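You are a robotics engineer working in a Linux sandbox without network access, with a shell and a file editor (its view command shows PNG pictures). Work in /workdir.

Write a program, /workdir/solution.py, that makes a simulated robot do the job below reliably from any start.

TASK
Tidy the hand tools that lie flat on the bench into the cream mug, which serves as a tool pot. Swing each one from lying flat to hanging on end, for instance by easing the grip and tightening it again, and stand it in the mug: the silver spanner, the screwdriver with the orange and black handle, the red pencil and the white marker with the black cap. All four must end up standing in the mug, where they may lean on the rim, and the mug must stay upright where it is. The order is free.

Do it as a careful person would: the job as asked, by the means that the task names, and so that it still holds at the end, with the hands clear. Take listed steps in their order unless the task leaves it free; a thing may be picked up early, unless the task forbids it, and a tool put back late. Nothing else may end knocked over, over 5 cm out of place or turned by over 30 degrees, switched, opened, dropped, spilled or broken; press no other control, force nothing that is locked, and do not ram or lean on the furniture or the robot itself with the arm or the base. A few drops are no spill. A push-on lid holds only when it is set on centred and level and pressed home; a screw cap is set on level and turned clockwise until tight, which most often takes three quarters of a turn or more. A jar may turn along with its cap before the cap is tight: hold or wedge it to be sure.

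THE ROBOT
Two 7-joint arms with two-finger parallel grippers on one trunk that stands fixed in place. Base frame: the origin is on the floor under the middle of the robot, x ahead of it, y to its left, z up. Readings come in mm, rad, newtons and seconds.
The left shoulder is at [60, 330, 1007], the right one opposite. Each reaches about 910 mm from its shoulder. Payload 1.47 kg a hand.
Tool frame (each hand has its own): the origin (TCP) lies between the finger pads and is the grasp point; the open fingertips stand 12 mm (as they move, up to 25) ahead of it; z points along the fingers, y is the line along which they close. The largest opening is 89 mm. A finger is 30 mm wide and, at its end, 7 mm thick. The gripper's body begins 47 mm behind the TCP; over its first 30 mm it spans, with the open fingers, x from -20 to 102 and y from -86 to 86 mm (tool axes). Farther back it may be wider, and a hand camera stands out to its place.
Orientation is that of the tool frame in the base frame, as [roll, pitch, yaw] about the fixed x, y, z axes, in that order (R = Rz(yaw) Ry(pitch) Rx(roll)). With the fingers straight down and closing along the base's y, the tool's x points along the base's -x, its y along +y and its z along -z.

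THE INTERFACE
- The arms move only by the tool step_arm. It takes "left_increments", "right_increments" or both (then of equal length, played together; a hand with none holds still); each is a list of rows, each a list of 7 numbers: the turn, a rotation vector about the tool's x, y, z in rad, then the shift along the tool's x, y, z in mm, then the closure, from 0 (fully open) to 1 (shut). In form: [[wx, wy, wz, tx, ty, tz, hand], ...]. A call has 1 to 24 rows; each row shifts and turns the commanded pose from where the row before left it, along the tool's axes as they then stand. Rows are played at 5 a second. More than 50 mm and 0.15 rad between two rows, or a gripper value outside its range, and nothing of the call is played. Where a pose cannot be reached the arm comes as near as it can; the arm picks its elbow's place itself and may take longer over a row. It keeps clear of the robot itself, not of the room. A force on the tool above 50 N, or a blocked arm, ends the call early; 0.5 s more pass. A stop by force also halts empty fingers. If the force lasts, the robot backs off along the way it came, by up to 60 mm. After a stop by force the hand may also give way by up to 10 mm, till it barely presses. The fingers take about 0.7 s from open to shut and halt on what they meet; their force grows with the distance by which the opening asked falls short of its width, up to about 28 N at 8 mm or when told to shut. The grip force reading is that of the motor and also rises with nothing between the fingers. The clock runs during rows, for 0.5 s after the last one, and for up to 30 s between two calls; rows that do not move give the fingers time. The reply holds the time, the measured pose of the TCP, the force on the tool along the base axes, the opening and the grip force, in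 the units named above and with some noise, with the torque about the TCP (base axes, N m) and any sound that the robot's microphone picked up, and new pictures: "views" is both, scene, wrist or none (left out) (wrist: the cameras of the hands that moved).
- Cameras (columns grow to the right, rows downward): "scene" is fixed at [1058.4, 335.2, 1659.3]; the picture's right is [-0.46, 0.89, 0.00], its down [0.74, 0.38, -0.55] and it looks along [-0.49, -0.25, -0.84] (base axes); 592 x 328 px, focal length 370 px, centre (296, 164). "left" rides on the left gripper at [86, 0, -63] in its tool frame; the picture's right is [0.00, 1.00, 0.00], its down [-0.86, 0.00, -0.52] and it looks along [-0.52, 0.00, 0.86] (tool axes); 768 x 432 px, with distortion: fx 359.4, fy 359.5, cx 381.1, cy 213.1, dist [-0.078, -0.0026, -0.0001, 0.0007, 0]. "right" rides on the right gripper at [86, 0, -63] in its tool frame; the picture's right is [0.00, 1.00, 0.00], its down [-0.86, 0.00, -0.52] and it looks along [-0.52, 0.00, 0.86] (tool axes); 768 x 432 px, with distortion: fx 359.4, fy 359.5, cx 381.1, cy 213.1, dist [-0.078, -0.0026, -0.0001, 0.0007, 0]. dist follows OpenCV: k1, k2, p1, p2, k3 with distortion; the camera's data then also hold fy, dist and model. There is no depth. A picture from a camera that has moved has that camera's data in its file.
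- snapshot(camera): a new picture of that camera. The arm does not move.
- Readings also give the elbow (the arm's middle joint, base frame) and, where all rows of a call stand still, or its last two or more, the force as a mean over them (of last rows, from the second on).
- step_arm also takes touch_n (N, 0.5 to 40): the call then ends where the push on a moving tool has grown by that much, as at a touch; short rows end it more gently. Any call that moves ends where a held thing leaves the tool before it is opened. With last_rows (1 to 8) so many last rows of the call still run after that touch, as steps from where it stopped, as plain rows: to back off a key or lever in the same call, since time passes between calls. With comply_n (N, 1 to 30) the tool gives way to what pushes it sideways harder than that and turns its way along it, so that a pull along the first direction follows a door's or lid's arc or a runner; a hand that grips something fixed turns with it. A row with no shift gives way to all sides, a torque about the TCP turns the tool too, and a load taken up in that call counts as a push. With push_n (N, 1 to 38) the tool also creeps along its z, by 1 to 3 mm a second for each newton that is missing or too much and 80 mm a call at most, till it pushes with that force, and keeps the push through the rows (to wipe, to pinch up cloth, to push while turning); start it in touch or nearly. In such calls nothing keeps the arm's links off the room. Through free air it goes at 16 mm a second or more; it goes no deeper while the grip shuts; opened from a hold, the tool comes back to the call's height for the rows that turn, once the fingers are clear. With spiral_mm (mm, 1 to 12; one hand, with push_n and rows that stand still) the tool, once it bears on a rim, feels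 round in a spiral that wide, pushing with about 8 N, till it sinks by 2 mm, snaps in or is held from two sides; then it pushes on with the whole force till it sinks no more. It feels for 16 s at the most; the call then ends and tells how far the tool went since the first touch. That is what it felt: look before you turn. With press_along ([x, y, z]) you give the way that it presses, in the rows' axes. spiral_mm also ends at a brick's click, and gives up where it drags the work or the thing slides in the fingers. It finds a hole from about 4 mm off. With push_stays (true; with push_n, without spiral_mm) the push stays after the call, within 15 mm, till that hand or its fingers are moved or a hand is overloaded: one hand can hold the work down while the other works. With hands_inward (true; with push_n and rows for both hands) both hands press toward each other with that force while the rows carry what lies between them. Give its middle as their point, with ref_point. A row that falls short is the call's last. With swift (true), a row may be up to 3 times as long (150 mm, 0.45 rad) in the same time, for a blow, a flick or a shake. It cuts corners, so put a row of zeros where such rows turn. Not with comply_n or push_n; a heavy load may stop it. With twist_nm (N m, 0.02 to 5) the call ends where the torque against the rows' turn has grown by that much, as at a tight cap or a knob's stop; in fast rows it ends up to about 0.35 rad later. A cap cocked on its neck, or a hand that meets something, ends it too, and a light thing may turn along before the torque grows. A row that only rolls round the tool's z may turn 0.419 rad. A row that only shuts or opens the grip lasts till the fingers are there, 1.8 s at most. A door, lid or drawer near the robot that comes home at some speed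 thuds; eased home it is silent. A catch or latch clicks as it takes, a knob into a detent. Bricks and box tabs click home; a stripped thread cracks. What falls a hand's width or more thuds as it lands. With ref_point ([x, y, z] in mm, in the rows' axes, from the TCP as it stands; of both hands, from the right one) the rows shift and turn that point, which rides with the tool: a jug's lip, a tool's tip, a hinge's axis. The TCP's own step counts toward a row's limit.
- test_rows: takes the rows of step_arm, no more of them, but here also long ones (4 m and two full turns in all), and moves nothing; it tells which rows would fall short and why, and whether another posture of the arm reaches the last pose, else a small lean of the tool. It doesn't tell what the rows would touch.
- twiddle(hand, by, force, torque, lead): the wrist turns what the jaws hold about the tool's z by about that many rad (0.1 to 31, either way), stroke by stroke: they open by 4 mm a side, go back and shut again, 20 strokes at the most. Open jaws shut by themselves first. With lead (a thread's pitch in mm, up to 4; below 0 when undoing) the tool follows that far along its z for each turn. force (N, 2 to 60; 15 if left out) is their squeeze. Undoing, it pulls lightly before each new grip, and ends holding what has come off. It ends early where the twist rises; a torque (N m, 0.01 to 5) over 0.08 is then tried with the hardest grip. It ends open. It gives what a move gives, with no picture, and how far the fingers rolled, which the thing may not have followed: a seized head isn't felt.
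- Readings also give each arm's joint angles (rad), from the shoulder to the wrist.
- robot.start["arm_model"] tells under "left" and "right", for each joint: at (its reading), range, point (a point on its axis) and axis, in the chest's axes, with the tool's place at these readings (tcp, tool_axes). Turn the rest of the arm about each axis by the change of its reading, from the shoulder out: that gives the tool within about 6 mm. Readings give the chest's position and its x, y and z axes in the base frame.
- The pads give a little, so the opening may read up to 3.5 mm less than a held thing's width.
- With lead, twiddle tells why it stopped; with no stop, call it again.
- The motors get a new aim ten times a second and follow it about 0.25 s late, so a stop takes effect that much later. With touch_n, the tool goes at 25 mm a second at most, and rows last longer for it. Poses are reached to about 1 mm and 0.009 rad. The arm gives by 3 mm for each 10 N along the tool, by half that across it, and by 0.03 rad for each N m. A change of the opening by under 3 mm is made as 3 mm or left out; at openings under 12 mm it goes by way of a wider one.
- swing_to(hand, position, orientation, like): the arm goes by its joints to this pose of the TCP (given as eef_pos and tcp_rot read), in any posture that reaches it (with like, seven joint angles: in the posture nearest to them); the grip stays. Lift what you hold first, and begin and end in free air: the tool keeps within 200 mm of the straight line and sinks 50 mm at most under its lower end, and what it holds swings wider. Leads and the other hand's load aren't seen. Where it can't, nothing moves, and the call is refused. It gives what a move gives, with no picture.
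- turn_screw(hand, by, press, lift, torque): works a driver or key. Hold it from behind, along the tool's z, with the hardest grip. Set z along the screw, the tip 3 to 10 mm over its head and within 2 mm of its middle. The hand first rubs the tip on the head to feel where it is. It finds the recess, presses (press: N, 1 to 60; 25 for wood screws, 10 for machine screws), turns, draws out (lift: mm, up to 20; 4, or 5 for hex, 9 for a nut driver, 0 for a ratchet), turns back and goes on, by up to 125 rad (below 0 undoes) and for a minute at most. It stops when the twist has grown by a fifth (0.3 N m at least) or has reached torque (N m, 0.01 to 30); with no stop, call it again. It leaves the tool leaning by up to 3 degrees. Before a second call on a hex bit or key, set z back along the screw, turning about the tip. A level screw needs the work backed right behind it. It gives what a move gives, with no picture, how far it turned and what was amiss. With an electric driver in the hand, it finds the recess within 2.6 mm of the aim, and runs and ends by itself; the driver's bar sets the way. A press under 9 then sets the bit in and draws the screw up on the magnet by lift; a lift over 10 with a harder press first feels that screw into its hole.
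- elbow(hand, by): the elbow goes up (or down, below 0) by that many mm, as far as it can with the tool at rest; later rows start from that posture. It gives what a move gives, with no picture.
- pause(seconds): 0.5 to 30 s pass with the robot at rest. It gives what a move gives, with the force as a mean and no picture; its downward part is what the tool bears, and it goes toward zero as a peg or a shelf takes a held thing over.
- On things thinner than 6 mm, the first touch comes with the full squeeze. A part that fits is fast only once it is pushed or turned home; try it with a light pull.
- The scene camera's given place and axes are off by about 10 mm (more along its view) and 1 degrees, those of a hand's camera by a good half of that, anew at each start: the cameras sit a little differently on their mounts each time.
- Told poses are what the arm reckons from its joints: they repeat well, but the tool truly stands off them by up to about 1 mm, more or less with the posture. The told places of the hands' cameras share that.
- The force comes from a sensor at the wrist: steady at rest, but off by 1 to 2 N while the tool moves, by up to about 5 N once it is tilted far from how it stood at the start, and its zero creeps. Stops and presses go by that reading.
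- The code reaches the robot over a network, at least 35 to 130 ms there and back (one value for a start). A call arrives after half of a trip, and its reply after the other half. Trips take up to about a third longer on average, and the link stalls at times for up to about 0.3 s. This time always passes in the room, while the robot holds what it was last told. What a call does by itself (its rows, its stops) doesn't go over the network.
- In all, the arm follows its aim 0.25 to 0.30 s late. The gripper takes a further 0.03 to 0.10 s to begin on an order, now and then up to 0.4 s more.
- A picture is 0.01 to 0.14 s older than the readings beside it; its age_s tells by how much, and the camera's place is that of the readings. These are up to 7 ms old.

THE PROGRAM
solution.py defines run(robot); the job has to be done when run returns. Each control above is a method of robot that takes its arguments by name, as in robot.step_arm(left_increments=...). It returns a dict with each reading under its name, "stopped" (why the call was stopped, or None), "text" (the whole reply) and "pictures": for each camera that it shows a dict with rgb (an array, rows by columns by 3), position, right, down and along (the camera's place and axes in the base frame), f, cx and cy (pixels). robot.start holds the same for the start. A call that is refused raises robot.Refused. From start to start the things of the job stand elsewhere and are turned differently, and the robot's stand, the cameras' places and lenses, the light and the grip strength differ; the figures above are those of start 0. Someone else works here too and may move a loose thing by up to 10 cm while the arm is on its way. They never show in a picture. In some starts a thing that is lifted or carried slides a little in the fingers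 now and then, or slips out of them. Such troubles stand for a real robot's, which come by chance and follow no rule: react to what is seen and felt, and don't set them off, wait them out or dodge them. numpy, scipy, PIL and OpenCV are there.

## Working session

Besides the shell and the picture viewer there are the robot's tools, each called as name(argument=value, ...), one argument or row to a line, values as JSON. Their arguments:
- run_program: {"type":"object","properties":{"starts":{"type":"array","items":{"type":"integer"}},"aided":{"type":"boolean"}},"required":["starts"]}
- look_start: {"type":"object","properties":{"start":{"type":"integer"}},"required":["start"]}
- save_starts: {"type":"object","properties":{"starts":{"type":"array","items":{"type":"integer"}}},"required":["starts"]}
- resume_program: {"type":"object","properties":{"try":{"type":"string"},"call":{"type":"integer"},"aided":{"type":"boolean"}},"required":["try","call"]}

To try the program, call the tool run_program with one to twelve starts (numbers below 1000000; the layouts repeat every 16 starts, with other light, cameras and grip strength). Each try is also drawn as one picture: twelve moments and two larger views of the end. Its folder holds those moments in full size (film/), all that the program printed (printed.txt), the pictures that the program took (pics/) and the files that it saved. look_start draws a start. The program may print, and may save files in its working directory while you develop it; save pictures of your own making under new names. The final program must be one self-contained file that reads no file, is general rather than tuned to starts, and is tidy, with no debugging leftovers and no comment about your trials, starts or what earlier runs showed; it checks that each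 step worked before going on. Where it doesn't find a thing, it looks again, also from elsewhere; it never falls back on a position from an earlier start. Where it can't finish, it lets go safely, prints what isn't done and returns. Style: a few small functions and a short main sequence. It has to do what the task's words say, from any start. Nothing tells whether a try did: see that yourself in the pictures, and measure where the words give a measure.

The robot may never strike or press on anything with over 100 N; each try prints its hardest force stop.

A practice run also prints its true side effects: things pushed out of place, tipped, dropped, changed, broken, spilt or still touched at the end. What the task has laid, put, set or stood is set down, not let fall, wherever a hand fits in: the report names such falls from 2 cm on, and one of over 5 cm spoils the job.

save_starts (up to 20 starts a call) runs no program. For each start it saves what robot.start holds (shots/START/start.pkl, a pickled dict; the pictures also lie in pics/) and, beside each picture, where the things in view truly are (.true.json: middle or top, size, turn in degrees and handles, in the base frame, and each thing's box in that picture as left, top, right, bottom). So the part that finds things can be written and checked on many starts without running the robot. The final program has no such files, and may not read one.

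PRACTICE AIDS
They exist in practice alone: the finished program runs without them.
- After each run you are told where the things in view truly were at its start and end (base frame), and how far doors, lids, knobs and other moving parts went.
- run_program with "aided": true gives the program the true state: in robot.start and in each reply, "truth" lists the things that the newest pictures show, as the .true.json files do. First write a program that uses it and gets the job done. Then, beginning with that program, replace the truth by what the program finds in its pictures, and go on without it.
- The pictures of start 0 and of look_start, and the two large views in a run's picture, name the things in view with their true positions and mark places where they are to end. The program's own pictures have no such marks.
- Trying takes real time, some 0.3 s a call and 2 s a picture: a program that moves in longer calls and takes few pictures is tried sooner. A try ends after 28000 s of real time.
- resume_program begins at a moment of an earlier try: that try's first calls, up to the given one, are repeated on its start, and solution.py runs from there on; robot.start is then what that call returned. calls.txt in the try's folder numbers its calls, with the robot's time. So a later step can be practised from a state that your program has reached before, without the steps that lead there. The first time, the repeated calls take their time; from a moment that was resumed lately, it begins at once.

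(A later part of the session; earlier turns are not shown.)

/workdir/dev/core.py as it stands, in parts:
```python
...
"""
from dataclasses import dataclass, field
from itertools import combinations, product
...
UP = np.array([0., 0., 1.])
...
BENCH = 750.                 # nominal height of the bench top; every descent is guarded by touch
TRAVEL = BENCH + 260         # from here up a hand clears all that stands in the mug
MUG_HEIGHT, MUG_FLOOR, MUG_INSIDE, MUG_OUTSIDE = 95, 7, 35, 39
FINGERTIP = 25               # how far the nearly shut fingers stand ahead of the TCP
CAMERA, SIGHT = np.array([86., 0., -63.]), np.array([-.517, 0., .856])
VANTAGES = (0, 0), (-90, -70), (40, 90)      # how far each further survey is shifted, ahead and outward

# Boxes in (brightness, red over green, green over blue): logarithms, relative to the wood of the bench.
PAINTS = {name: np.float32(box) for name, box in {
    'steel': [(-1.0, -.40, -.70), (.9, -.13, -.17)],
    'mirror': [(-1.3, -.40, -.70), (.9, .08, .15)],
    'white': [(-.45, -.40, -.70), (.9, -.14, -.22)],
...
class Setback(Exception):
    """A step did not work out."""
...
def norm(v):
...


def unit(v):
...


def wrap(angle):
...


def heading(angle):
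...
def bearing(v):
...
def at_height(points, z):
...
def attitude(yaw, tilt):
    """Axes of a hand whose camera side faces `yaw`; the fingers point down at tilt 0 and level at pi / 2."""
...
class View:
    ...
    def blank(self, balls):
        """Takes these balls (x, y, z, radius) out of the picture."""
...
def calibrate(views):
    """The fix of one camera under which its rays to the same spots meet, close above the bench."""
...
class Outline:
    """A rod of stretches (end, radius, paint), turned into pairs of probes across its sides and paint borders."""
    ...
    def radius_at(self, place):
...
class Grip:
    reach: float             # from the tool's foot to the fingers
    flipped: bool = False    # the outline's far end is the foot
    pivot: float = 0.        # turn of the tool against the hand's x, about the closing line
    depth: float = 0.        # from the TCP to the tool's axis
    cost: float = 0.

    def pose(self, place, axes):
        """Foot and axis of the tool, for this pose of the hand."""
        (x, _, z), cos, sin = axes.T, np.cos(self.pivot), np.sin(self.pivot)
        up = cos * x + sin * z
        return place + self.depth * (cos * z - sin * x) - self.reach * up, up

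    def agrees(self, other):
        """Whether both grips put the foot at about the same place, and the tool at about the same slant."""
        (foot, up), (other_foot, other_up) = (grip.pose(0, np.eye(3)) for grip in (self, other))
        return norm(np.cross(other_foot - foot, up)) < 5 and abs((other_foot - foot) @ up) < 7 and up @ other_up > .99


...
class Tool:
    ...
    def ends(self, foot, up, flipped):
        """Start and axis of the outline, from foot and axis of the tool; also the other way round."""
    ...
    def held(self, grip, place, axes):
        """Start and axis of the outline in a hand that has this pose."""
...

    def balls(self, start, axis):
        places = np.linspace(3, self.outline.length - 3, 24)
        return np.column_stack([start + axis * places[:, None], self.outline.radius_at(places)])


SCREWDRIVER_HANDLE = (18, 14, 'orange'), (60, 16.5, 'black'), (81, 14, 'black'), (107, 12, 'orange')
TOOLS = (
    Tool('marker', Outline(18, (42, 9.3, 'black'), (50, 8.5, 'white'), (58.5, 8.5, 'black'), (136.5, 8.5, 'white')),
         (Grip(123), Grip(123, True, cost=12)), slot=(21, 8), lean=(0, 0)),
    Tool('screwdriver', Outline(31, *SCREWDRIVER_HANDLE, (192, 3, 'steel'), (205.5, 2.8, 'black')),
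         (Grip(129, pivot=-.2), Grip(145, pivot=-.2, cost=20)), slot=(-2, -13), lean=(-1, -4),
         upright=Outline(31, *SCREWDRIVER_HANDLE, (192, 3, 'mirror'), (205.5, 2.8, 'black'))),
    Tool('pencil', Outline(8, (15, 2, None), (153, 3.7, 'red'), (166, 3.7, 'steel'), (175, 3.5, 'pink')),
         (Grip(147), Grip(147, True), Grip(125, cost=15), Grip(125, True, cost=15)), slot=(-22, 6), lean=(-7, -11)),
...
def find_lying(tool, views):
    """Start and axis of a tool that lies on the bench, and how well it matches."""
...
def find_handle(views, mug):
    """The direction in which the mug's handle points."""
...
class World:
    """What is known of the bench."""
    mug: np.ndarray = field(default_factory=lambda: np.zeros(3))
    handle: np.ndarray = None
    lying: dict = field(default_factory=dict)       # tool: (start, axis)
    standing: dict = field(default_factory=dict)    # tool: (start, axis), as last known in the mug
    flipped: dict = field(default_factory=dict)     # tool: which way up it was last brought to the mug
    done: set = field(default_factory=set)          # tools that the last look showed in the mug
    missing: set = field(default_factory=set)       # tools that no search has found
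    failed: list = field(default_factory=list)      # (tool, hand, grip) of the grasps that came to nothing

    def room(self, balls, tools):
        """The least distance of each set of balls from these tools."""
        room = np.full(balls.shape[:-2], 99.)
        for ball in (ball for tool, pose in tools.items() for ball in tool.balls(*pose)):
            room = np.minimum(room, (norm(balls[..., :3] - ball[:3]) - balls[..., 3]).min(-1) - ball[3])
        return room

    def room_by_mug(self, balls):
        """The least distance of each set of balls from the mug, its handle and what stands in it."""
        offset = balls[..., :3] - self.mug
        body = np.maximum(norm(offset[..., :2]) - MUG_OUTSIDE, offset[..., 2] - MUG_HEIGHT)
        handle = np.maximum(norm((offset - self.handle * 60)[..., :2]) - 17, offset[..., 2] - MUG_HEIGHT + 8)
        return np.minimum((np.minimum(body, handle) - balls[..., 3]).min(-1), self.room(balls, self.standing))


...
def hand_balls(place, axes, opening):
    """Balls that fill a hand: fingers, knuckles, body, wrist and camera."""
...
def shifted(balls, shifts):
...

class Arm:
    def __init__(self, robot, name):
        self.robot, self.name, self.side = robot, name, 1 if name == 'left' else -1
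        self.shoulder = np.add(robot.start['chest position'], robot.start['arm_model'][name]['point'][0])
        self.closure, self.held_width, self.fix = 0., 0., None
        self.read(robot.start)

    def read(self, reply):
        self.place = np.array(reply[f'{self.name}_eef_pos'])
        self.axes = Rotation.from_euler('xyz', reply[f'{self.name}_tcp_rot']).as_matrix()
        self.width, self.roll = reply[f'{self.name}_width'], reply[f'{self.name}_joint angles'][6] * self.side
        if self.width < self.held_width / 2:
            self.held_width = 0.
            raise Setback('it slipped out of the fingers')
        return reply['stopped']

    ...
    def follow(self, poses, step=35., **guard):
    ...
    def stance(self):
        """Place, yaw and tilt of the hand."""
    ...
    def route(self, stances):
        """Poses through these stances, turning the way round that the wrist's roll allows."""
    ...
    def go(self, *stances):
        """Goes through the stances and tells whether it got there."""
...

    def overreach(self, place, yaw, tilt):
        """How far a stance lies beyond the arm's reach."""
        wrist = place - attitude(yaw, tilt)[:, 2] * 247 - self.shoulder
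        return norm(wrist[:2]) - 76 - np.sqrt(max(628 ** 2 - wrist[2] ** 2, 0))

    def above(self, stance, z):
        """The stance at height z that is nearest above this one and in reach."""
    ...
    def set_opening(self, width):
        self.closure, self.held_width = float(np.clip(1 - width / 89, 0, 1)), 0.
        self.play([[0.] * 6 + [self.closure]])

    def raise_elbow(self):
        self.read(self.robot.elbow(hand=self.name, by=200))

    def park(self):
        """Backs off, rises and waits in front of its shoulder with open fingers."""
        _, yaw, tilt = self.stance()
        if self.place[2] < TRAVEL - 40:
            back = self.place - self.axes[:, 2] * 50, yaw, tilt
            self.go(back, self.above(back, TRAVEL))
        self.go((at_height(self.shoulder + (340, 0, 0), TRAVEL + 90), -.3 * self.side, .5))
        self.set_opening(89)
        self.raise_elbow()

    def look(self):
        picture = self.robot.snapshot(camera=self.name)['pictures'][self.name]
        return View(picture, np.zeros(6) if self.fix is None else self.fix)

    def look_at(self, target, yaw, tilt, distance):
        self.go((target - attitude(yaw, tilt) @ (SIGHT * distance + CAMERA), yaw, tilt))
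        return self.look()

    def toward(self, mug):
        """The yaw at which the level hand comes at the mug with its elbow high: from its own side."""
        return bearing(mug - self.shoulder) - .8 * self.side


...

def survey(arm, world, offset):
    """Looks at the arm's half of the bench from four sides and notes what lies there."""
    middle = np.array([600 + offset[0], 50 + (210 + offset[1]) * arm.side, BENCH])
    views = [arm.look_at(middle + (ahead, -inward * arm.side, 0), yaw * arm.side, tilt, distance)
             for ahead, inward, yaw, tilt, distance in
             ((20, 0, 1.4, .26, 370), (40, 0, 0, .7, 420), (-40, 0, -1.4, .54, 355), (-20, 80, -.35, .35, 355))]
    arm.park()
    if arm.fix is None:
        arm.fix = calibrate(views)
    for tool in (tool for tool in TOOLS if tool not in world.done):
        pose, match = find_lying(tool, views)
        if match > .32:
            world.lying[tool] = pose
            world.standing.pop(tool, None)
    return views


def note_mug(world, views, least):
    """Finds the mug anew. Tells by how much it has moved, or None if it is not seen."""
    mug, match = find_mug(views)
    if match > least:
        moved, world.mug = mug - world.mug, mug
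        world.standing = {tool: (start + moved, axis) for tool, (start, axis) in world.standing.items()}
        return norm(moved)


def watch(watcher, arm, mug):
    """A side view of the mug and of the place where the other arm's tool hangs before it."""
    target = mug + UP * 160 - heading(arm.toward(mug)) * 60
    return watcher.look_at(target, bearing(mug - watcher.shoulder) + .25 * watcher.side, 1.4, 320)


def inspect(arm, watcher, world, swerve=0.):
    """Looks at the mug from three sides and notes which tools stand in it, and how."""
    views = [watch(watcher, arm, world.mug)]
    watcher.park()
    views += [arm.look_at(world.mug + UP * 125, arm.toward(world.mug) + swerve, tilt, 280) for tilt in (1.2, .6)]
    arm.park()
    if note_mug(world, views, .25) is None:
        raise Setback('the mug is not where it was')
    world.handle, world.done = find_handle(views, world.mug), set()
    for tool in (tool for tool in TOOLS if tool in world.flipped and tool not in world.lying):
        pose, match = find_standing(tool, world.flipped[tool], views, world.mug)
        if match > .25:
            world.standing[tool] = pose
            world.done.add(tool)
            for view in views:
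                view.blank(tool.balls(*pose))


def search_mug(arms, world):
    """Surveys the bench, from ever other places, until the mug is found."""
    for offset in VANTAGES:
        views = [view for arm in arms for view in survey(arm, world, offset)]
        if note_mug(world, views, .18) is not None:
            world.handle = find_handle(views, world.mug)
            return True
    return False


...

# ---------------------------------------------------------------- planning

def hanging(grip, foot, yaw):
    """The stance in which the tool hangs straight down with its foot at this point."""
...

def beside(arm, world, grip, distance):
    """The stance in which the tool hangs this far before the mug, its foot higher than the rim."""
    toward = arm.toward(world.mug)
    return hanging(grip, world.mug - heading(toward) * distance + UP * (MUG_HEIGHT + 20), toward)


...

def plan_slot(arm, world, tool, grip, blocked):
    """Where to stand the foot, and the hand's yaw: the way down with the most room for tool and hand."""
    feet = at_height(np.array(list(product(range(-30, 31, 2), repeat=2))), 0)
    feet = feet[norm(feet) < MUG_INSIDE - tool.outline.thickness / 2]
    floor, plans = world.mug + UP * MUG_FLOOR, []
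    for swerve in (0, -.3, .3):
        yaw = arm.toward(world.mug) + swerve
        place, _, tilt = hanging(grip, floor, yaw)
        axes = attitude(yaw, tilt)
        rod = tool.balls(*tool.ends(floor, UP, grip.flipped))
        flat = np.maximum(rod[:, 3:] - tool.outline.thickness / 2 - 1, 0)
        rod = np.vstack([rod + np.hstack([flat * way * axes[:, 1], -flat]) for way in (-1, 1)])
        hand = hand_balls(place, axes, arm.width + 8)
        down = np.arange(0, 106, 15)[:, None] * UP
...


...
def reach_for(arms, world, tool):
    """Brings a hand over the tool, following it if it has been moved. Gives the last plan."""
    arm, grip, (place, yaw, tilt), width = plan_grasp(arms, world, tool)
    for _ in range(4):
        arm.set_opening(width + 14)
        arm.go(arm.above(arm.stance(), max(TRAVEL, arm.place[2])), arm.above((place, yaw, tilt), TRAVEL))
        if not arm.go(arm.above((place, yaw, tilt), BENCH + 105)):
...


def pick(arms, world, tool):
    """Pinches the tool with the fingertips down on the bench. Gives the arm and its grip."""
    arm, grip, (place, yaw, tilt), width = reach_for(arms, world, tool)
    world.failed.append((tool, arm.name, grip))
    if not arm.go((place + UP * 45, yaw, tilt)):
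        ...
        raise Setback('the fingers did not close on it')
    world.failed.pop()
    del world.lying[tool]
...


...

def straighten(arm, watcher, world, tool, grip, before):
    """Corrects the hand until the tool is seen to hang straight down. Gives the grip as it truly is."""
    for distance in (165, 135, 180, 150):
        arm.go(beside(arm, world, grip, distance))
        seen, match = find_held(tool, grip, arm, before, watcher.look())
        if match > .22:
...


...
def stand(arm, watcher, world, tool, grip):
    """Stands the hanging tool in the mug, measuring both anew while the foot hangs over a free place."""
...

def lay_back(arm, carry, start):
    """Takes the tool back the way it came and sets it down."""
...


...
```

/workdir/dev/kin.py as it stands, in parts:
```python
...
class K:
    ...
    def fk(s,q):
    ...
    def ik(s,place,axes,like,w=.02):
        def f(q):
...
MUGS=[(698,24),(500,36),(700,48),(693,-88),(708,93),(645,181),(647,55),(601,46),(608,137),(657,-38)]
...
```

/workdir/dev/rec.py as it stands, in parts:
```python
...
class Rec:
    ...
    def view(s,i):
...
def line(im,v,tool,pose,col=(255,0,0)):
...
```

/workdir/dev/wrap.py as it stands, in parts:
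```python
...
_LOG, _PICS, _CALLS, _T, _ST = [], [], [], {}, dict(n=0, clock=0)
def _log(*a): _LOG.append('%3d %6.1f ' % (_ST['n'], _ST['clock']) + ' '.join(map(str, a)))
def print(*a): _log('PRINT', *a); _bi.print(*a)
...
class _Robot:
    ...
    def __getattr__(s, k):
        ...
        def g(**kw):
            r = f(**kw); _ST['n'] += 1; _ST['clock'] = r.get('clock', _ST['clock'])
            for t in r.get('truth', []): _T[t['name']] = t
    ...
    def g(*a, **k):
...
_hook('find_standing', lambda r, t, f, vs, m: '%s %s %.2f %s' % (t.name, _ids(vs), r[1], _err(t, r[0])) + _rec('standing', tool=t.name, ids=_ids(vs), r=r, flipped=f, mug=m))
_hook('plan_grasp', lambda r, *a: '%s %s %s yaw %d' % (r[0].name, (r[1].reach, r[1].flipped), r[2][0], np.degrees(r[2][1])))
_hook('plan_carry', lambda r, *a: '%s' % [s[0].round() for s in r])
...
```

```bash
cd /workdir; cat > dev/k3.py <<'E'
from kin import *
for h in ('left','right'):
    k=K(h); qp,e,el=k.ik(at_height(k.shoulder+(340,0,0),1100),attitude(-.3*k.side,.5),np.array([0,-.9,0,2.5,.2,1,-.5])); print(h,qp,e,el)
    for like in ([0.95,0.28,0.15,2.45,0.97,-1.15,-0.38],[0.75,-0.15,0.14,2.5,-2.17,0.79,2.5]):
        for m in MUGS:
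            mug=np.array([*m,BENCH]); target=mug+(-15,-60*k.side,160); A=attitude(bearing(mug-k.shoulder)+.25*k.side,1.4); P=target-A@(SIGHT*320+CAMERA)
            q,e,el=k.ik(P,A,np.array(like)); B=np.array([hand_balls(*k.fk(qp+(q-qp)*s)[:2],89) for s in np.linspace(0,1,30)])
            T=np.array([k.fk(qp+(q-qp)*s)[0] for s in np.linspace(0,1,30)])
            room=(np.maximum(norm((B[...,:3]-mug)[...,:2])-80,B[...,2]-965)-B[...,3]).min()
            print('  ',m,P.round(),q.round(1),'%.2f'%e,el.round(),'room %d low %d dev %d'%(room,(B[...,2]-B[...,3]).min(),norm(np.cross(T-T[0],unit(T[-1]-T[0]))).max()))
E
python3 dev/k3.py
```

```text
left [-0.06 -0.86 -0.03  2.52  0.19  1.02 -0.45] 1.015186593359157e-05 [-126.9   319.93 1238.26]
   (698, 24) [ 492.    2. 1024.] [ 0.9  0.3  0.1  2.4  1.  -1.1 -0.4] 0.00 [ 136.  218. 1272.] room 59 low 979 dev 109
   (500, 36) [ 302.   41. 1024.] [ 1.2 -0.   0.4  2.9  1.3 -1.3 -0.3] 0.00 [  58.  278. 1300.] room 26 low 979 dev 142
   (700, 48) [ 493.   20. 1024.] [ 0.9  0.3  0.1  2.4  1.  -1.2 -0.4] 0.00 [ 134.  223. 1274.] room 57 low 979 dev 105
   (693, -88) [ 494.  -84. 1024.] [ 1.   0.4  0.1  2.2  0.9 -1.1 -0.5] 0.00 [ 147.  189. 1254.] room 61 low 979 dev 130
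   (708, 93) [ 500.   53. 1024.] [ 0.9  0.3  0.1  2.5  1.  -1.2 -0.4] 0.00 [ 133.  230. 1278.] room 57 low 979 dev 98
   (645, 181) [ 436.  121. 1024.] [ 0.9  0.1  0.1  2.7  1.2 -1.3 -0.3] 0.00 [  99.  262. 1294.] room 39 low 979 dev 99
   (647, 55) [ 441.   31. 1024.] [ 1.   0.2  0.2  2.6  1.  -1.2 -0.3] 0.00 [ 112.  238. 1285.] room 48 low 979 dev 109
   (601, 46) [ 397.   31. 1024.] [ 1.   0.1  0.2  2.7  1.1 -1.3 -0.3] 0.00 [  94.  249. 1291.] room 41 low 979 dev 118
   (608, 137) [ 399.   94. 1024.] [ 1.   0.1  0.2  2.8  1.2 -1.3 -0.3] 0.00 [  87.  265. 1296.] room 35 low 979 dev 112
   (657, -38) [ 456.  -40. 1024.] [ 1.   0.3  0.2  2.4  1.  -1.2 -0.4] 0.00 [ 127.  213. 1272.] room 56 low 979 dev 121
   (698, 24) [ 492.    2. 1024.] [ 0.7 -0.1  0.1  2.4 -2.2  0.8  2.5] 0.00 [  68.  315. 1304.] room 70 low 979 dev 87
   (500, 36) [ 302.   41. 1024.] [ 1.  -0.8  0.3  3.  -1.8  0.8  2.3] 0.00 [ -44.  463. 1252.] room 40 low 979 dev 48
   (700, 48) [ 493.   20. 1024.] [ 0.7 -0.2  0.1  2.5 -2.2  0.8  2.5] 0.00 [  62.  321. 1304.] room 72 low 979 dev 84
   (693, -88) [ 494.  -84. 1024.] [ 0.8  0.1  0.2  2.3 -2.2  0.8  2.5] 0.00 [ 103.  278. 1297.] room 69 low 979 dev 110
   (708, 93) [ 500.   53. 1024.] [ 0.7 -0.2  0.1  2.5 -2.2  0.8  2.5] 0.00 [  53.  330. 1304.] room 73 low 979 dev 80
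   (645, 181) [ 436.  121. 1024.] [ 0.7 -0.5  0.1  2.8 -2.   0.9  2.4] 0.00 [ -19.  388. 1288.] room 68 low 979 dev 63
   (647, 55) [ 441.   31. 1024.] [ 0.8 -0.3  0.1  2.6 -2.1  0.8  2.5] 0.00 [  25.  353. 1302.] room 63 low 979 dev 70
   (601, 46) [ 397.   31. 1024.] [ 0.8 -0.4  0.2  2.7 -2.   0.8  2.4] 0.00 [  -2.  379. 1294.] room 57 low 979 dev 61
   (608, 137) [ 399.   94. 1024.] [ 0.8 -0.6  0.2  2.8 -1.9  0.8  2.4] 0.00 [ -31.  406. 1280.] room 58 low 979 dev 57
   (657, -38) [ 456.  -40. 1024.] [ 0.8 -0.1  0.2  2.4 -2.2  0.8  2.5] 0.00 [  65.  314. 1304.] room 64 low 979 dev 90
right [-0.06 -0.86 -0.03  2.52  0.19  1.02 -0.45] 1.0183346663982399e-05 [-126.9  -319.78 1238.21]
   (698, 24) [ 495.   35. 1024.] [ 0.9  0.3  0.1  2.3  0.9 -1.1 -0.4] 0.00 [ 141. -206. 1265.] room 60 low 979 dev 117
   (500, 36) [ 309.   13. 1024.] [ 1.2  0.1  0.4  2.8  1.2 -1.3 -0.3] 0.00 [  70. -258. 1295.] room 36 low 979 dev 141
   (700, 48) [ 498.   54. 1024.] [ 1.   0.4  0.1  2.3  0.9 -1.1 -0.4] 0.00 [ 145. -199. 1260.] room 63 low 979 dev 122
   (693, -88) [ 485.  -50. 1024.] [ 0.9  0.2  0.1  2.5  1.  -1.2 -0.4] 0.00 [ 127. -233. 1280.] room 54 low 979 dev 100
   (708, 93) [ 509.   90. 1024.] [ 1.   0.4  0.1  2.1  0.9 -1.1 -0.5] 0.00 [ 153. -184. 1249.] room 63 low 979 dev 131
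   (645, 181) [ 457.  153. 1024.] [ 1.   0.5  0.2  2.1  0.9 -1.1 -0.5] 0.00 [ 141. -171. 1245.] room 59 low 979 dev 149
   (647, 55) [ 448.   52. 1024.] [ 1.   0.3  0.2  2.4  0.9 -1.2 -0.4] 0.00 [ 126. -210. 1271.] room 56 low 979 dev 124
   (601, 46) [ 404.   38. 1024.] [ 1.   0.2  0.2  2.5  1.  -1.2 -0.4] 0.00 [ 108. -225. 1281.] room 50 low 979 dev 127
   (608, 137) [ 418.  111. 1024.] [ 1.1  0.4  0.2  2.3  0.9 -1.1 -0.4] 0.00 [ 124. -195. 1265.] room 57 low 979 dev 140
   (657, -38) [ 452.  -18. 1024.] [ 1.   0.2  0.2  2.5  1.  -1.2 -0.4] 0.00 [ 118. -232. 1282.] room 51 low 979 dev 110
   (698, 24) [ 495.   35. 1024.] [ 0.7 -0.   0.1  2.4 -2.2  0.8  2.5] 0.00 [  84. -299. 1302.] room 70 low 979 dev 96
   (500, 36) [ 309.   13. 1024.] [ 0.9 -0.6  0.3  2.8 -2.   0.8  2.4] 0.00 [ -20. -413. 1281.] room 50 low 979 dev 63
   (700, 48) [ 498.   54. 1024.] [ 0.7 -0.   0.1  2.3 -2.2  0.8  2.5] 0.00 [  93. -290. 1300.] room 70 low 979 dev 102
   (693, -88) [ 485.  -50. 1024.] [ 0.7 -0.2  0.1  2.6 -2.1  0.8  2.5] 0.00 [  44. -337. 1304.] room 71 low 979 dev 77
   (708, 93) [ 509.   90. 1024.] [ 0.8  0.1  0.1  2.2 -2.2  0.8  2.5] 0.00 [ 112. -271. 1294.] room 71 low 979 dev 114
   (645, 181) [ 457.  153. 1024.] [ 0.8  0.1  0.2  2.2 -2.3  0.7  2.5] 0.00 [ 112. -259. 1291.] room 62 low 979 dev 125
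   (647, 55) [ 448.   52. 1024.] [ 0.8 -0.1  0.2  2.4 -2.2  0.8  2.5] 0.00 [  65. -312. 1304.] room 62 low 979 dev 92
   (601, 46) [ 404.   38. 1024.] [ 0.8 -0.3  0.2  2.6 -2.1  0.8  2.5] 0.00 [  36. -340. 1303.] room 55 low 979 dev 81
   (608, 137) [ 418.  111. 1024.] [ 0.8 -0.   0.2  2.4 -2.2  0.8  2.5] 0.00 [  77. -295. 1302.] room 57 low 979 dev 106
   (657, -38) [ 452.  -18. 1024.] [ 0.7 -0.3  0.1  2.6 -2.1  0.8  2.5] 0.00 [  37. -341. 1303.] room 64 low 979 dev 75
```

```bash
cd /workdir; cp dev/core.py dev/core_v2.py; python3 - <<'E'
s=open('dev/core.py').read()
def rep(a,b):
    global s
    assert s.count(a)==1,(s.count(a),a); s=s.replace(a,b)
def between(a,b,new):
    global s
    i=s.index(a); j=s.index(b,i) if b else len(s); s=s[:i]+new+s[j:]
rep("from dataclasses import dataclass, field","from dataclasses import dataclass, field, replace")
rep("""ahead and outward
""","""ahead and outward
PARKED = [-.06, -.86, -.03, 2.52, .19, 1.02, -.45]      # joint angles, the same for both arms
WATCHING = [.75, -.15, .14, 2.5, -2.17, .79, 2.5]
""")
rep("""    'mirror': [""","""    'chrome': [(-1.0, -.40, -.70), (.9, -.09, -.10)],
    'mirror': [""")
rep("""    cost: float = 0.

""","""    cost: float = 0.
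    makeshift: bool = False  # good only for moving the tool clear of things

""")
rep('''    def balls(self, start, axis):
''','''    def makeshift_grips(self):
        return tuple(Grip(share * self.outline.length, flipped, pivot, cost=120 + 50 * abs(pivot), makeshift=True)
                     for share, flipped, pivot in product((.5, .3, .7), (False, True), (0, -.4, .4)))

    def width_at(self, grip):
        place = self.outline.length - grip.reach if grip.flipped else grip.reach
        return 2 * self.outline.radius_at([place - 10, place + 10]).max()

    def balls(self, start, axis):
''')
between("SCREWDRIVER_HANDLE = ","TOOLS = (","")
between("    Tool('screwdriver'","    Tool('pencil'","""    Tool('screwdriver', Outline(31, (16, 13, None), (60, 15.7, 'black'), (81, 13.8, 'black'), (107, 12.3, 'orange'),
                                (192, 3, 'chrome'), (205.5, 2.8, None)),
         (Grip(129, pivot=-.2), Grip(145, pivot=-.2, cost=20)), slot=(-2, -13), lean=(-1, -4),
         upright=Outline(31, (18, 14, 'orange'), (60, 16.5, 'black'), (81, 14, 'black'), (107, 12, 'orange'),
                         (192, 3, 'mirror'), (205.5, 2.8, 'black'))),
""")
rep("""    done: set = field(default_factory=set)          # tools that the last look showed in the mug
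    missing: set = field(default_factory=set)       # tools that no search has found
""","""    done: set = field(default_factory=set)          # tools that have been seen standing in the mug
""")
rep("self.closure, self.held_width, self.fix = 0., 0., None","self.closure, self.holding, self.fix = 0., False, None")
rep("""        if self.width < self.held_width / 2:
            self.held_width = 0.
""","""        if self.holding and self.width < 1.5:
            self.holding = False
""")
rep("self.closure, self.held_width = float(np.clip(1 - width / 89, 0, 1)), 0.","self.closure, self.holding = float(np.clip(1 - width / 89, 0, 1)), False")
rep('''    def overreach(self''','''    def swing_to(self, stance, posture):
        """Goes by the joints, so as to arrive in about this posture; where that is refused, in a straight line."""
        turn = Rotation.from_matrix(attitude(*stance[1:])).as_euler('xyz').tolist()
        try:
            self.read(self.robot.swing_to(hand=self.name, position=stance[0].tolist(), orientation=turn, like=posture))
        except self.robot.Refused:
            self.go(stance)

    def overreach(self''')
between("    def raise_elbow","    def look(self)",'''    def park(self):
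        """Backs off, rises and waits in front of its shoulder with open fingers."""
        _, yaw, tilt = self.stance()
        if self.place[2] < TRAVEL + 10:
            back = self.place - self.axes[:, 2] * 50, yaw, tilt
            self.go(back, self.above(back, TRAVEL + 60))
        self.swing_to((at_height(self.shoulder + (340, 0, 0), TRAVEL + 90), -.3 * self.side, .5), PARKED)
        self.set_opening(89)

''')
between("    def look_at","    def toward",'''    def look_at(self, *aim):
        self.go(viewpoint(*aim))
        return self.look()

''')
rep('''class Arm:
''','''def viewpoint(target, yaw, tilt, distance):
    """The stance in which the hand's camera looks at the target from this distance."""
    return target - attitude(yaw, tilt) @ (SIGHT * distance + CAMERA), yaw, tilt


class Arm:
''')
between("def survey(","def note_mug",'''def survey(arm, offset):
    """Views of the arm's half of the bench from four sides. The first survey also calibrates the camera."""
    middle = np.array([600 + offset[0], 50 + (210 + offset[1]) * arm.side, BENCH])
    views = [arm.look_at(middle + (ahead, -inward * arm.side, 0), yaw * arm.side, tilt, distance)
             for ahead, inward, yaw, tilt, distance in
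             ((20, 0, 1.4, .26, 370), (40, 0, 0, .7, 420), (-40, 0, -1.4, .54, 355), (-20, 80, -.35, .35, 355))]
    arm.park()
    if arm.fix is None:
        arm.fix = calibrate(views)
    return views


def note_lying(world, tool, *surveys):
    """Notes where the tool lies, if one of these surveys shows it."""
    pose, match = max((find_lying(tool, views) for views in surveys), key=lambda found: found[1])
    if match > .29:
        world.lying[tool] = pose
        world.standing.pop(tool, None)


''')
between("    target = mug + UP * 160","def inspect",'''    target = mug + (-15, 60 * arm.side, 160)
    watcher.swing_to(viewpoint(target, bearing(mug - watcher.shoulder) + .25 * watcher.side, 1.4, 320), WATCHING)
    return watcher.look()


''')
rep("    world.handle, world.done = find_handle(views, world.mug), set()\n","    world.handle = find_handle(views, world.mug)\n")
rep("""                view.blank(tool.balls(*pose))
""","""                view.blank(tool.balls(*pose))
        elif match < .13:
            world.done.discard(tool)
""")
between("def search_mug","# ---------------------------------------------------------------- planning",'''def search_bench(arms, world):
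    """Surveys the bench, from ever other places, until the mug is found, and notes the tools on it."""
    for offset in VANTAGES:
        left, right = (survey(arm, offset) for arm in arms)
        if note_mug(world, left + right, .18) is not None:
            world.handle = find_handle(left + right, world.mug)
            for tool in TOOLS:
                note_lying(world, tool, left, right)
            return True
    return False


def search_tool(arms, world, tool):
    """Looks for a tool from ever other places: on the bench and, if it has been there, in the mug."""
    for i, offset in enumerate(VANTAGES):
        for arm in arms:
            if tool in world.lying or tool in world.done:
                return
            note_lying(world, tool, survey(arm, offset))
        if tool in world.flipped and tool not in world.lying:
            inspect(arms[i % 2], arms[1 - i % 2], world, (.35, .35, -.35)[i])


''')
between("def beside(","def plan_slot",'''def beside(arm, world, distance, height, ahead=-30):
    """A point on the arm's own side of the mug."""
    return world.mug + (ahead, distance * arm.side, height)


def plan_grasp(arms, world, tool):
    """The arm, grip and stance with the most room and reach."""
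    others = {other: pose for other, pose in world.lying.items() if other is not tool}
    plans = []
    for arm, grip in product(arms, tool.grips + tool.makeshift_grips()):
        foot, up = tool.ends(*world.lying[tool], grip.flipped)
        yaw, axes = bearing(up), attitude(bearing(up), grip.pivot)
        depth = FINGERTIP - tool.outline.thickness / 2
        place = at_height(foot + up * grip.reach - axes[:, 2] * depth, BENCH + FINGERTIP)
        hand = shifted(hand_balls(place, axes, tool.width_at(grip) + 14), np.arange(0, 200, 25)[:, None] * UP)
        room = world.room_by_mug(hand).min()
        cost = (grip.cost + 25 * world.failed.count((tool, arm.name, grip))
                + .6 * max(0, 15 - room) ** 2 + 4 * max(0, 2 - world.room(hand[0], others))
                + 6 * max(0, arm.overreach(place + UP * 60, yaw, grip.pivot) + 5)
                + 80 * ((place - world.mug)[1] * arm.side < 0)
                + 3 * abs(wrap(yaw - bearing(place - arm.shoulder)) + .8 * arm.side))
        if room > 0:
            plans.append((cost, arm, grip, (place, yaw, grip.pivot)))
    if not plans:
        raise Setback('there is no room for a hand')
    return min(plans, key=lambda plan: plan[0])[1:]


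def plan_spot(arm, world, tool, grip):
    """A stance in which the level tool would lie on free bench, well clear of the mug."""
    yaw = arm.toward(world.mug) - .4 * arm.side
    axes, lead = attitude(yaw, grip.pivot), heading(yaw) * (grip.reach - tool.outline.length / 2)
    places = [beside(arm, world, distance, FINGERTIP, ahead) + lead
              for ahead, distance in product((-30, -70, 10), (320, 280, 360))]
    rooms = [min(30, world.room(tool.balls(*tool.held(grip, place, axes)), world.lying)) for place in places]
    return places[np.argmax(rooms)], yaw, grip.pivot


def plan_carry(arm, world, tool, grip):
    """Stances that bring the level tool over a free spot: low, if the mug is not in the way."""
    (place, yaw, tilt), spot, plans = arm.stance(), plan_spot(arm, world, tool, grip), []
    for cost, z, aside in ((0, BENCH + 80, 0), (3, BENCH + 80, 70), (6, BENCH + 80, 140), (40, TRAVEL, 0)):
        over = (place, yaw, tilt), (place + (0, aside * arm.side, 0), yaw, tilt), (spot[0], yaw, tilt), spot
        stances = [*(arm.above(stance, z) for stance in over), arm.above(spot, BENCH + 80)]
        balls = np.array([np.vstack([hand_balls(*pose, arm.width), tool.balls(*tool.held(grip, *pose))])
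                          for pose in arm.route(stances)[1:]])
        plans.append((cost + .2 * max(0, 20 - world.room_by_mug(balls).min()) ** 2, stances))
    return min(plans, key=lambda plan: plan[0])[1]


''')
rep("    arm, grip, (place, yaw, tilt), width = plan_grasp(arms, world, tool)\n    for _","    arm, grip, (place, yaw, tilt) = plan_grasp(arms, world, tool)\n    for _")
rep("        arm.set_opening(width + 14)\n        arm.go(arm.above(arm.stance()","        arm.set_opening(tool.width_at(grip) + 14)\n        arm.go(arm.above(arm.stance()")
rep("        arm, grip, (place, yaw, tilt), width = plan\n","        arm, grip, (place, yaw, tilt) = plan\n")
rep("    arm, grip, (place, yaw, tilt), width = reach_for(arms, world, tool)\n","    arm, grip, (place, yaw, tilt) = reach_for(arms, world, tool)\n    width = tool.width_at(grip)\n")
between("    world.failed.pop()","def straighten",'''    world.failed.clear()
    del world.lying[tool]
    arm.holding = True
    return arm, replace(grip, depth=FINGERTIP - tool.outline.thickness / 2)


def swing(arm, world, grip):
    """Swings the tool from level to hanging on end, with its foot close above the bench. Gives the stances."""
    place, yaw, tilt = arm.stance()
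    end = hanging(grip, at_height(place, BENCH + 60), arm.toward(world.mug))
    halfway = at_height(place, BENCH + 60 + .7 * (grip.reach + grip.depth)), yaw + .2 * arm.side, tilt + np.pi / 4
    arm.read(arm.robot.elbow(hand=arm.name, by=200))
    if not arm.go(halfway, end):
        raise Setback('the wrist does not swing it on end')
    return [halfway, end]


''')
rep("        arm.go(beside(arm, world, grip, distance))\n","        arm.go(hanging(grip, beside(arm, world, distance, MUG_HEIGHT + 20), arm.toward(world.mug)))\n")
between("def lay_back",None,'''def lay_down(arm, stances):
    """Takes the tool back through these stances and sets it down on the bench below the last."""
    z, (place, yaw, tilt) = arm.place[2] + 20, stances[-1]
    arm.go(arm.above(arm.stance(), z), arm.above(stances[0], z), *stances)
    arm.follow([(at_height(place, BENCH + FINGERTIP - 4), attitude(yaw, tilt))], 4, touch_n=8)
    arm.set_opening(arm.width + 14)


def transfer(arms, world, tool):
    """One attempt at taking a tool from the bench to the mug."""
    arm, grip = pick(arms, world, tool)
    watcher, way = arms[1 - arms.index(arm)], plan_carry(arm, world, tool, grip)
    try:
        if not arm.go(*way):
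            raise Setback('the hand does not get to a free spot')
        way = way[-1:]
        if grip.makeshift:
            raise Setback('it is first moved to where the hand has room')
        way += swing(arm, world, grip)
        stand(arm, watcher, world, tool, grip)
    finally:
        if arm.holding:
            lay_down(arm, way[::-1])
    inspect(arm, watcher, world)


def tidy(arms, world, tool):
    """Tries until the tool stands in the mug, or is not to be found."""
    for _ in range(6):
        try:
            search_tool(arms, world, tool)
            if tool not in world.lying:
                return
            transfer(arms, world, tool)
        except (Setback, arms[0].robot.Refused) as trouble:
            print(f'{tool.name}: {trouble}')
            world.lying.pop(tool, None)
            for arm in sorted(arms, key=lambda arm: arm.place[2]):
                arm.park()


def run(robot):
    arms, world = [Arm(robot, 'left'), Arm(robot, 'right')], World()
    for arm in arms:
        _, yaw, tilt = arm.stance()
        arm.go((at_height(arm.shoulder + (320, 0, 0), TRAVEL + 110), yaw + 1.2 * arm.side, tilt))
    if search_bench(arms, world):
        for tool in TOOLS * 2:
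            tidy(arms, world, tool)
    undone = [tool.name for tool in TOOLS if tool not in world.done]
    print(f'Not seen standing in the mug: {", ".join(undone)}.' if undone else 'All four tools stand in the mug.')
''')
open('dev/core.py','w').write(s)
w=open('dev/wrap.py').read()
w=w.replace("""            r = f(**kw); _ST['n'] += 1;""","""            try: r = f(**kw)
            except s.Refused as e: _log('REFUSED', k, kw.get('hand'), str(e)[:200]); raise
            _ST['n'] += 1;""")
w=w.replace("(r[1].reach, r[1].flipped), r[2][0]","(r[1].reach, r[1].flipped, r[1].pivot, r[1].makeshift), r[2][0]")
open('dev/wrap.py','w').write(w)
E
cat > dev/t8.py <<'E'
# coverage of grasp plans for tools lying near the mug
from kin import *
import types, collections
robot=types.SimpleNamespace(start=S); arms=[Arm(robot,'left'),Arm(robot,'right')]
rng=np.random.default_rng(1); import time
for full in (0,1):
  for lo,hi in ((0,15),(15,40),(40,80),(80,130)):
    cnt=collections.Counter(); t=time.time()
    while sum(cnt.values())<40:
        w=World(); w.mug=np.array([rng.uniform(520,700),rng.uniform(-50,130),BENCH]); w.handle=heading(np.array(rng.uniform(0,7)))
        tool=TOOLS[rng.integers(4)]
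        if full:
            for o in TOOLS[:TOOLS.index(tool)]:
                d=heading(np.array(rng.uniform(0,7))); foot=w.mug+d*20+UP*7; w.standing[o]=(foot,unit(w.mug-d*(35-o.outline.thickness/2)+UP*95-foot))
        ax=heading(np.array(rng.uniform(0,7))); mid=w.mug+(rng.uniform(-140,80),rng.uniform(-250,250),tool.outline.thickness/2); pose=(mid-ax*tool.outline.length/2,ax)
        B=tool.balls(*pose); gap=(norm((B[:,:3]-w.mug)[:,:2])-39-B[:,3]).min()
        if not lo<gap<hi: continue
        w.lying[tool]=pose
        try: a,g,st=plan_grasp(arms,w,tool); cnt['shift %.1f'%g.pivot if g.makeshift else 'main']+=1
        except Setback: cnt['none']+=1
    print(full,lo,hi,dict(cnt),'%.2fs'%((time.time()-t)/40))
E
python3 dev/t8.py
```

```text
0 0 15 {'main': 28, 'shift 0.4': 5, 'shift 0.0': 4, 'none': 3} 0.01s
0 15 40 {'main': 31, 'shift 0.4': 2, 'shift 0.0': 6, 'shift -0.4': 1} 0.01s
0 40 80 {'main': 40} 0.01s
0 80 130 {'main': 39, 'shift 0.0': 1} 0.01s
1 0 15 {'shift 0.0': 5, 'main': 27, 'shift 0.4': 2, 'none': 3, 'shift -0.4': 3} 0.03s
1 15 40 {'shift -0.4': 3, 'shift 0.0': 2, 'main': 33, 'none': 1, 'shift 0.4': 1} 0.03s
1 40 80 {'main': 36, 'shift 0.4': 1, 'shift 0.0': 3} 0.03s
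1 80 130 {'main': 39, 'shift 0.0': 1} 0.03s
```

```bash
cd /workdir; python3 - <<'E'
s=open('dev/core.py').read()
i=s.index("    def makeshift_grips"); j=s.index("    def width_at")
s=s[:i]+'''    def makeshift_grips(self):
        return tuple(Grip((.5 + off) * self.outline.length, flipped, pivot, 0., 110 + 50 * abs(pivot) + 200 * off ** 2, True)
                     for off, flipped, pivot in product((0, -.2, .2, -.38, .38), (False, True), (0, -.45, .45)))

'''+s[j:]
open('dev/core.py','w').write(s)
E
sed -i 's/<40:/<100:/; s/for lo,hi in .*/for lo,hi in ((0,5),(5,15),(15,40)):/' dev/t8.py; python3 dev/t8.py; cat dev/core.py dev/wrap.py > solution.py; python3 -c "import ast;ast.parse(open('solution.py').read())"
```

```text
0 0 5 {'main': 68, 'shift 0.0': 18, 'shift 0.5': 13, 'none': 1} 0.03s
0 5 15 {'main': 68, 'shift 0.0': 18, 'shift 0.5': 11, 'shift -0.5': 2, 'none': 1} 0.03s
0 15 40 {'main': 72, 'shift 0.0': 13, 'shift 0.5': 14, 'shift -0.5': 1} 0.03s
1 0 5 {'main': 60, 'shift -0.5': 18, 'shift 0.5': 12, 'shift 0.0': 9, 'none': 1} 0.11s
1 5 15 {'main': 65, 'shift -0.5': 6, 'shift 0.0': 15, 'shift 0.5': 14} 0.10s
1 15 40 {'shift -0.5': 7, 'main': 70, 'shift 0.0': 17, 'shift 0.5': 6} 0.11s
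```

run_program(
  starts=[3,4,11,12,14,7],
  aided=true,
)

```text
start 3: the program ran to its end; ended at 1001 s after 598 calls; force stops 0; side effects: spanner on the floor; picture: runs/009_start3/film.png
truly, at the start (base frame, mm): spanner middle [408.0, 231.0, 754.0], turned 41.0 degrees; mug middle [511.0, 23.0, 797.0], turned -51.0 degrees; cross screwdriver middle [404.0, -171.0, 765.0], turned -84.0 degrees; pencil middle [566.0, 359.0, 754.0], turned -96.0 degrees; whiteboard marker middle [527.0, -276.0, 759.0], turned -90.0 degrees; black marker cap middle [470.0, -276.0, 759.0], turned -90.0 degrees; short printed finger link middle [675.0, 205.0, 754.0], turned -114.0 degrees; thumb nut middle [650.0, 60.0, 764.0], turned -63.0 degrees
truly, at the end (base frame, mm): spanner middle [-146.0, 255.0, 4.0], turned -153.0 degrees; mug middle [511.0, 23.0, 797.0], turned -51.0 degrees; cross screwdriver middle [496.0, 21.0, 858.0], turned -93.0 degrees; pencil middle [478.0, 18.0, 836.0], turned -86.0 degrees; whiteboard marker middle [520.0, 47.0, 834.0], turned 41.0 degrees; parts scale tare button middle [639.0, -415.0, 769.0], slid to -0.0 (shut 0.0, open 2.0); home key middle [647.0, 454.0, 778.0], slid to -0.0 (shut 0.0, open 2.0); tilt down key middle [647.0, 482.0, 778.0], slid to -0.0 (shut 0.0, open 2.0); elbow down key middle [647.0, 510.0, 778.0], slid to -0.0 (shut 0.0, open 2.0); shutter key middle [681.0, 454.0, 778.0], slid to -0.0 (shut 0.0, open 2.0)
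truly, parts that move: parts scale tare button slides from 0 (shut) to 2 (open) mm: -0 at the start, -0 to -0 on the way, -0 at the end; home key slides from 0 (shut) to 2 (open) mm: -0 at the start, -0 to -0 on the way, -0 at the end; shutter key slides from 0 (shut) to 2 (open) mm: -0 at the start, -0 to -0 on the way, -0 at the end; tilt down key slides from 0 (shut) to 2 (open) mm: -0 at the start, -0 to -0 on the way, -0 at the end; tilt up key slides from 0 (shut) to 2 (open) mm: -0 at the start, -0 to -0 on the way, -0 at the end; elbow down key slides from 0 (shut) to 2 (open) mm: -0 at the start, -0 to -0 on the way, -0 at the end; elbow up key slides from 0 (shut) to 2 (open) mm: -0 at the start, -0 to -0 on the way, -0 at the end; lift down key slides from 0 (shut) to 2 (open) mm: -0 at the start, -0 to -0 on the way, -0 at the end
screwdriver: a finger came down on something
spanner: it is not seen to hang straight
spanner: it is not seen to hang straight
spanner: it slipped out of the fingers
spanner: it slipped out of the fingers
spanner: it slipped out of the fingers
spanner: it slipped out of the fingers
spanner: it is not seen to hang straight
spanner: it is not seen to hang straight
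spanner: it is not seen to hang straight
spanner: it is not seen to hang straight
spanner: it is not seen to hang straight
Not seen standing in the mug: spanner.

start 4: the program ran to its end; ended at 355 s after 195 calls; force stops 0; side effects: none; picture: runs/009_start4/film.png
truly, at the start (base frame, mm): spanner middle [624.0, 231.0, 754.0], turned 167.0 degrees; mug middle [697.0, 7.0, 797.0], turned -92.0 degrees; cross screwdriver middle [541.0, -219.0, 765.0], turned -90.0 degrees; pencil middle [685.0, 395.0, 754.0], turned -67.0 degrees; whiteboard marker middle [677.0, -226.0, 759.0], turned -90.0 degrees
truly, at the end (base frame, mm): spanner middle [688.0, 56.0, 843.0], turned -73.0 degrees; mug middle [697.0, 7.0, 797.0], turned -92.0 degrees; cross screwdriver middle [694.0, 8.0, 858.0], turned -108.0 degrees; pencil middle [677.0, 6.0, 836.0], turned -85.0 degrees; whiteboard marker middle [716.0, 35.0, 834.0], turned 38.0 degrees
truly, parts that move: home key slides from 0 (shut) to 2 (open) mm: -0 at the start, -0 to -0 on the way, -0 at the end; tilt down key slides from 0 (shut) to 2 (open) mm: -0 at the start, -0 to -0 on the way, -0 at the end; shutter key slides from 0 (shut) to 2 (open) mm: -0 at the start, -0 to -0 on the way, -0 at the end; elbow down key slides from 0 (shut) to 2 (open) mm: -0 at the start, -0 to -0 on the way, -0 at the end; tilt up key slides from 0 (shut) to 2 (open) mm: -0 at the start, -0 to -0 on the way, -0 at the end; elbow up key slides from 0 (shut) to 2 (open) mm: -0 at the start, -0 to -0 on the way, -0 at the end; lift down key slides from 0 (shut) to 2 (open) mm: -0 at the start, -0 to -0 on the way, -0 at the end; parts scale tare button slides from 0 (shut) to 2 (open) mm: -0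 at the start, -0 to -0 on the way, -0 at the end
screwdriver: it slipped out of the fingers
All four tools stand in the mug.

start 11: the program ran to its end; ended at 349 s after 188 calls; force stops 0; side effects: none; picture: runs/009_start11/film.png
truly, at the start (base frame, mm): spanner middle [576.0, 313.0, 754.0], turned 104.0 degrees; mug middle [640.0, 39.0, 797.0], turned -114.0 degrees; cross screwdriver middle [493.0, -148.0, 765.0], turned 87.0 degrees; pencil middle [620.0, 176.0, 754.0], turned -15.0 degrees; whiteboard marker middle [627.0, -276.0, 759.0], turned -90.0 degrees; black marker cap middle [570.0, -276.0, 759.0], turned -90.0 degrees
truly, at the end (base frame, mm): spanner middle [638.0, 87.0, 843.0], turned -77.0 degrees; mug middle [640.0, 39.0, 797.0], turned -114.0 degrees; cross screwdriver middle [638.0, 41.0, 858.0], turned -96.0 degrees; pencil middle [620.0, 42.0, 839.0], turned -91.0 degrees; whiteboard marker middle [665.0, 62.0, 834.0], turned 36.0 degrees
truly, parts that move: home key slides from 0 (shut) to 2 (open) mm: -0 at the start, -0 to -0 on the way, -0 at the end; tilt down key slides from 0 (shut) to 2 (open) mm: -0 at the start, -0 to -0 on the way, -0 at the end; shutter key slides from 0 (shut) to 2 (open) mm: -0 at the start, -0 to -0 on the way, -0 at the end; elbow down key slides from 0 (shut) to 2 (open) mm: -0 at the start, -0 to -0 on the way, -0 at the end; tilt up key slides from 0 (shut) to 2 (open) mm: -0 at the start, -0 to -0 on the way, -0 at the end; elbow up key slides from 0 (shut) to 2 (open) mm: -0 at the start, -0 to -0 on the way, -0 at the end; lift down key slides from 0 (shut) to 2 (open) mm: -0 at the start, -0 to -0 on the way, -0 at the end; lens focus ring turns from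 0 (shut) to 120 (open) degrees: 0 at the start, 0 to 0 on the way, 0 at the end
pencil: it slipped out of the fingers
All four tools stand in the mug.

start 12: the program ran to its end; ended at 548 s after 310 calls; force stops 0; side effects: spanner on the floor; picture: runs/009_start12/film.png
truly, at the start (base frame, mm): spanner middle [487.0, 394.0, 754.0], turned 102.0 degrees; mug middle [618.0, 51.0, 797.0], turned 14.0 degrees; cross screwdriver middle [540.0, -150.0, 765.0], turned -90.0 degrees; pencil middle [664.0, 419.0, 754.0], turned 108.0 degrees; whiteboard marker middle [627.0, -176.0, 759.0], turned -90.0 degrees; black marker cap middle [570.0, -175.0, 759.0], turned -90.0 degrees
truly, at the end (base frame, mm): spanner middle [176.0, 361.0, 4.0], turned 125.0 degrees; mug middle [618.0, 51.0, 797.0], turned 14.0 degrees; cross screwdriver middle [600.0, 33.0, 858.0], turned 2.0 degrees; pencil middle [571.0, 38.0, 842.0], turned 45.0 degrees; whiteboard marker middle [617.0, 55.0, 834.0], turned 53.0 degrees
truly, parts that move: home key slides from 0 (shut) to 2 (open) mm: -0 at the start, -0 to -0 on the way, -0 at the end; shutter key slides from 0 (shut) to 2 (open) mm: -0 at the start, -0 to -0 on the way, -0 at the end; tilt down key slides from 0 (shut) to 2 (open) mm: -0 at the start, -0 to -0 on the way, -0 at the end; tilt up key slides from 0 (shut) to 2 (open) mm: -0 at the start, -0 to -0 on the way, -0 at the end; elbow down key slides from 0 (shut) to 2 (open) mm: -0 at the start, -0 to -0 on the way, -0 at the end; camera head turns from 0 (shut) to 40 (open) degrees: 0 at the start, 0 to 0 on the way, 0 at the end; tight bore of the green idler wheel slides from 0 (shut) to 5 (open) mm: 0 at the start, 0 to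 0 on the way, 0 at the end; parts scale tare button slides from 0 (shut) to 2 (open) mm: -0 at the start, -0 to -0 on the way, -0 at the end
screwdriver: the fingers did not close on it
spanner: it slipped out of the fingers
Not seen standing in the mug: spanner.

start 14: the program ran to its end; ended at 757 s after 425 calls; force stops 0; side effects: spanner on the floor; picture: runs/009_start14/film.png
truly, at the start (base frame, mm): spanner middle [556.0, 321.0, 754.0], turned -76.0 degrees; mug middle [662.0, 52.0, 797.0], turned -80.0 degrees; cross screwdriver middle [590.0, -150.0, 765.0], turned -90.0 degrees; pencil middle [690.0, 430.0, 754.0], turned -131.0 degrees; whiteboard marker middle [677.0, -176.0, 759.0], turned -90.0 degrees
truly, at the end (base frame, mm): spanner middle [256.0, 153.0, 35.0], turned 46.0 degrees; mug middle [662.0, 52.0, 797.0], turned -80.0 degrees; cross screwdriver middle [656.0, 60.0, 858.0], turned 84.0 degrees; pencil middle [637.0, 52.0, 835.0], turned -90.0 degrees; whiteboard marker middle [678.0, 76.0, 834.0], turned 38.0 degrees
truly, parts that move: home key slides from 0 (shut) to 2 (open) mm: -0 at the start, -0 to -0 on the way, -0 at the end; shutter key slides from 0 (shut) to 2 (open) mm: -0 at the start, -0 to -0 on the way, -0 at the end; tilt down key slides from 0 (shut) to 2 (open) mm: -0 at the start, -0 to -0 on the way, -0 at the end; tilt up key slides from 0 (shut) to 2 (open) mm: -0 at the start, -0 to -0 on the way, -0 at the end; elbow down key slides from 0 (shut) to 2 (open) mm: -0 at the start, -0 to -0 on the way, -0 at the end; parts scale tare button slides from 0 (shut) to 2 (open) mm: -0 at the start, -0 to -0 on the way, -0 at the end; tight bore of the green idler wheel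 slides from 0 (shut) to 5 (open) mm: 0 at the start, 0 to 0 on the way, 0 at the end; lens focus ring turns from 0 (shut) to 120 (open) degrees: 0 at the start, 0 to 0 on the way, 0 at the end
screwdriver: it slipped out of the fingers
screwdriver: it slipped out of the fingers
screwdriver: it slipped out of the fingers
screwdriver: it slipped out of the fingers
pencil: it slipped out of the fingers
pencil: it slipped out of the fingers
spanner: it is not where it was seen
Not seen standing in the mug: spanner.

start 7: the program ran to its end; ended at 355 s after 188 calls; force stops 0; side effects: none; picture: runs/009_start7/film.png
truly, at the start (base frame, mm): spanner middle [580.0, 155.0, 754.0], turned 82.0 degrees; mug middle [710.0, -84.0, 797.0], turned 14.0 degrees; cross screwdriver middle [602.0, -279.0, 765.0], turned 82.0 degrees; pencil middle [718.0, 229.0, 754.0], turned 173.0 degrees; whiteboard marker middle [727.0, -276.0, 759.0], turned -90.0 degrees
truly, at the end (base frame, mm): spanner middle [680.0, -59.0, 844.0], turned -78.0 degrees; mug middle [710.0, -84.0, 797.0], turned 14.0 degrees; cross screwdriver middle [689.0, -106.0, 858.0], turned -118.0 degrees; pencil middle [673.0, -109.0, 836.0], turned -79.0 degrees; whiteboard marker middle [711.0, -76.0, 813.0], turned 112.0 degrees
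truly, parts that move: home key slides from 0 (shut) to 2 (open) mm: -0 at the start, -0 to -0 on the way, -0 at the end; tilt down key slides from 0 (shut) to 2 (open) mm: -0 at the start, -0 to -0 on the way, -0 at the end; shutter key slides from 0 (shut) to 2 (open) mm: -0 at the start, -0 to -0 on the way, -0 at the end; elbow down key slides from 0 (shut) to 2 (open) mm: -0 at the start, -0 to -0 on the way, -0 at the end; tilt up key slides from 0 (shut) to 2 (open) mm: -0 at the start, -0 to -0 on the way, -0 at the end; lift down key slides from 0 (shut) to 2 (open) mm: -0 at the start, -0 to -0 on the way, -0 at the end; elbow up key slides from 0 (shut) to 2 (open) mm: -0 at the start, -0 to -0 on the way, -0 at the end; pan right key slides from 0 (shut) to 2 (open) mm: -0 at the start, -0 to -0 on the way, -0 at the end
spanner: the fingers did not close on it
All four tools stand in the mug.
```

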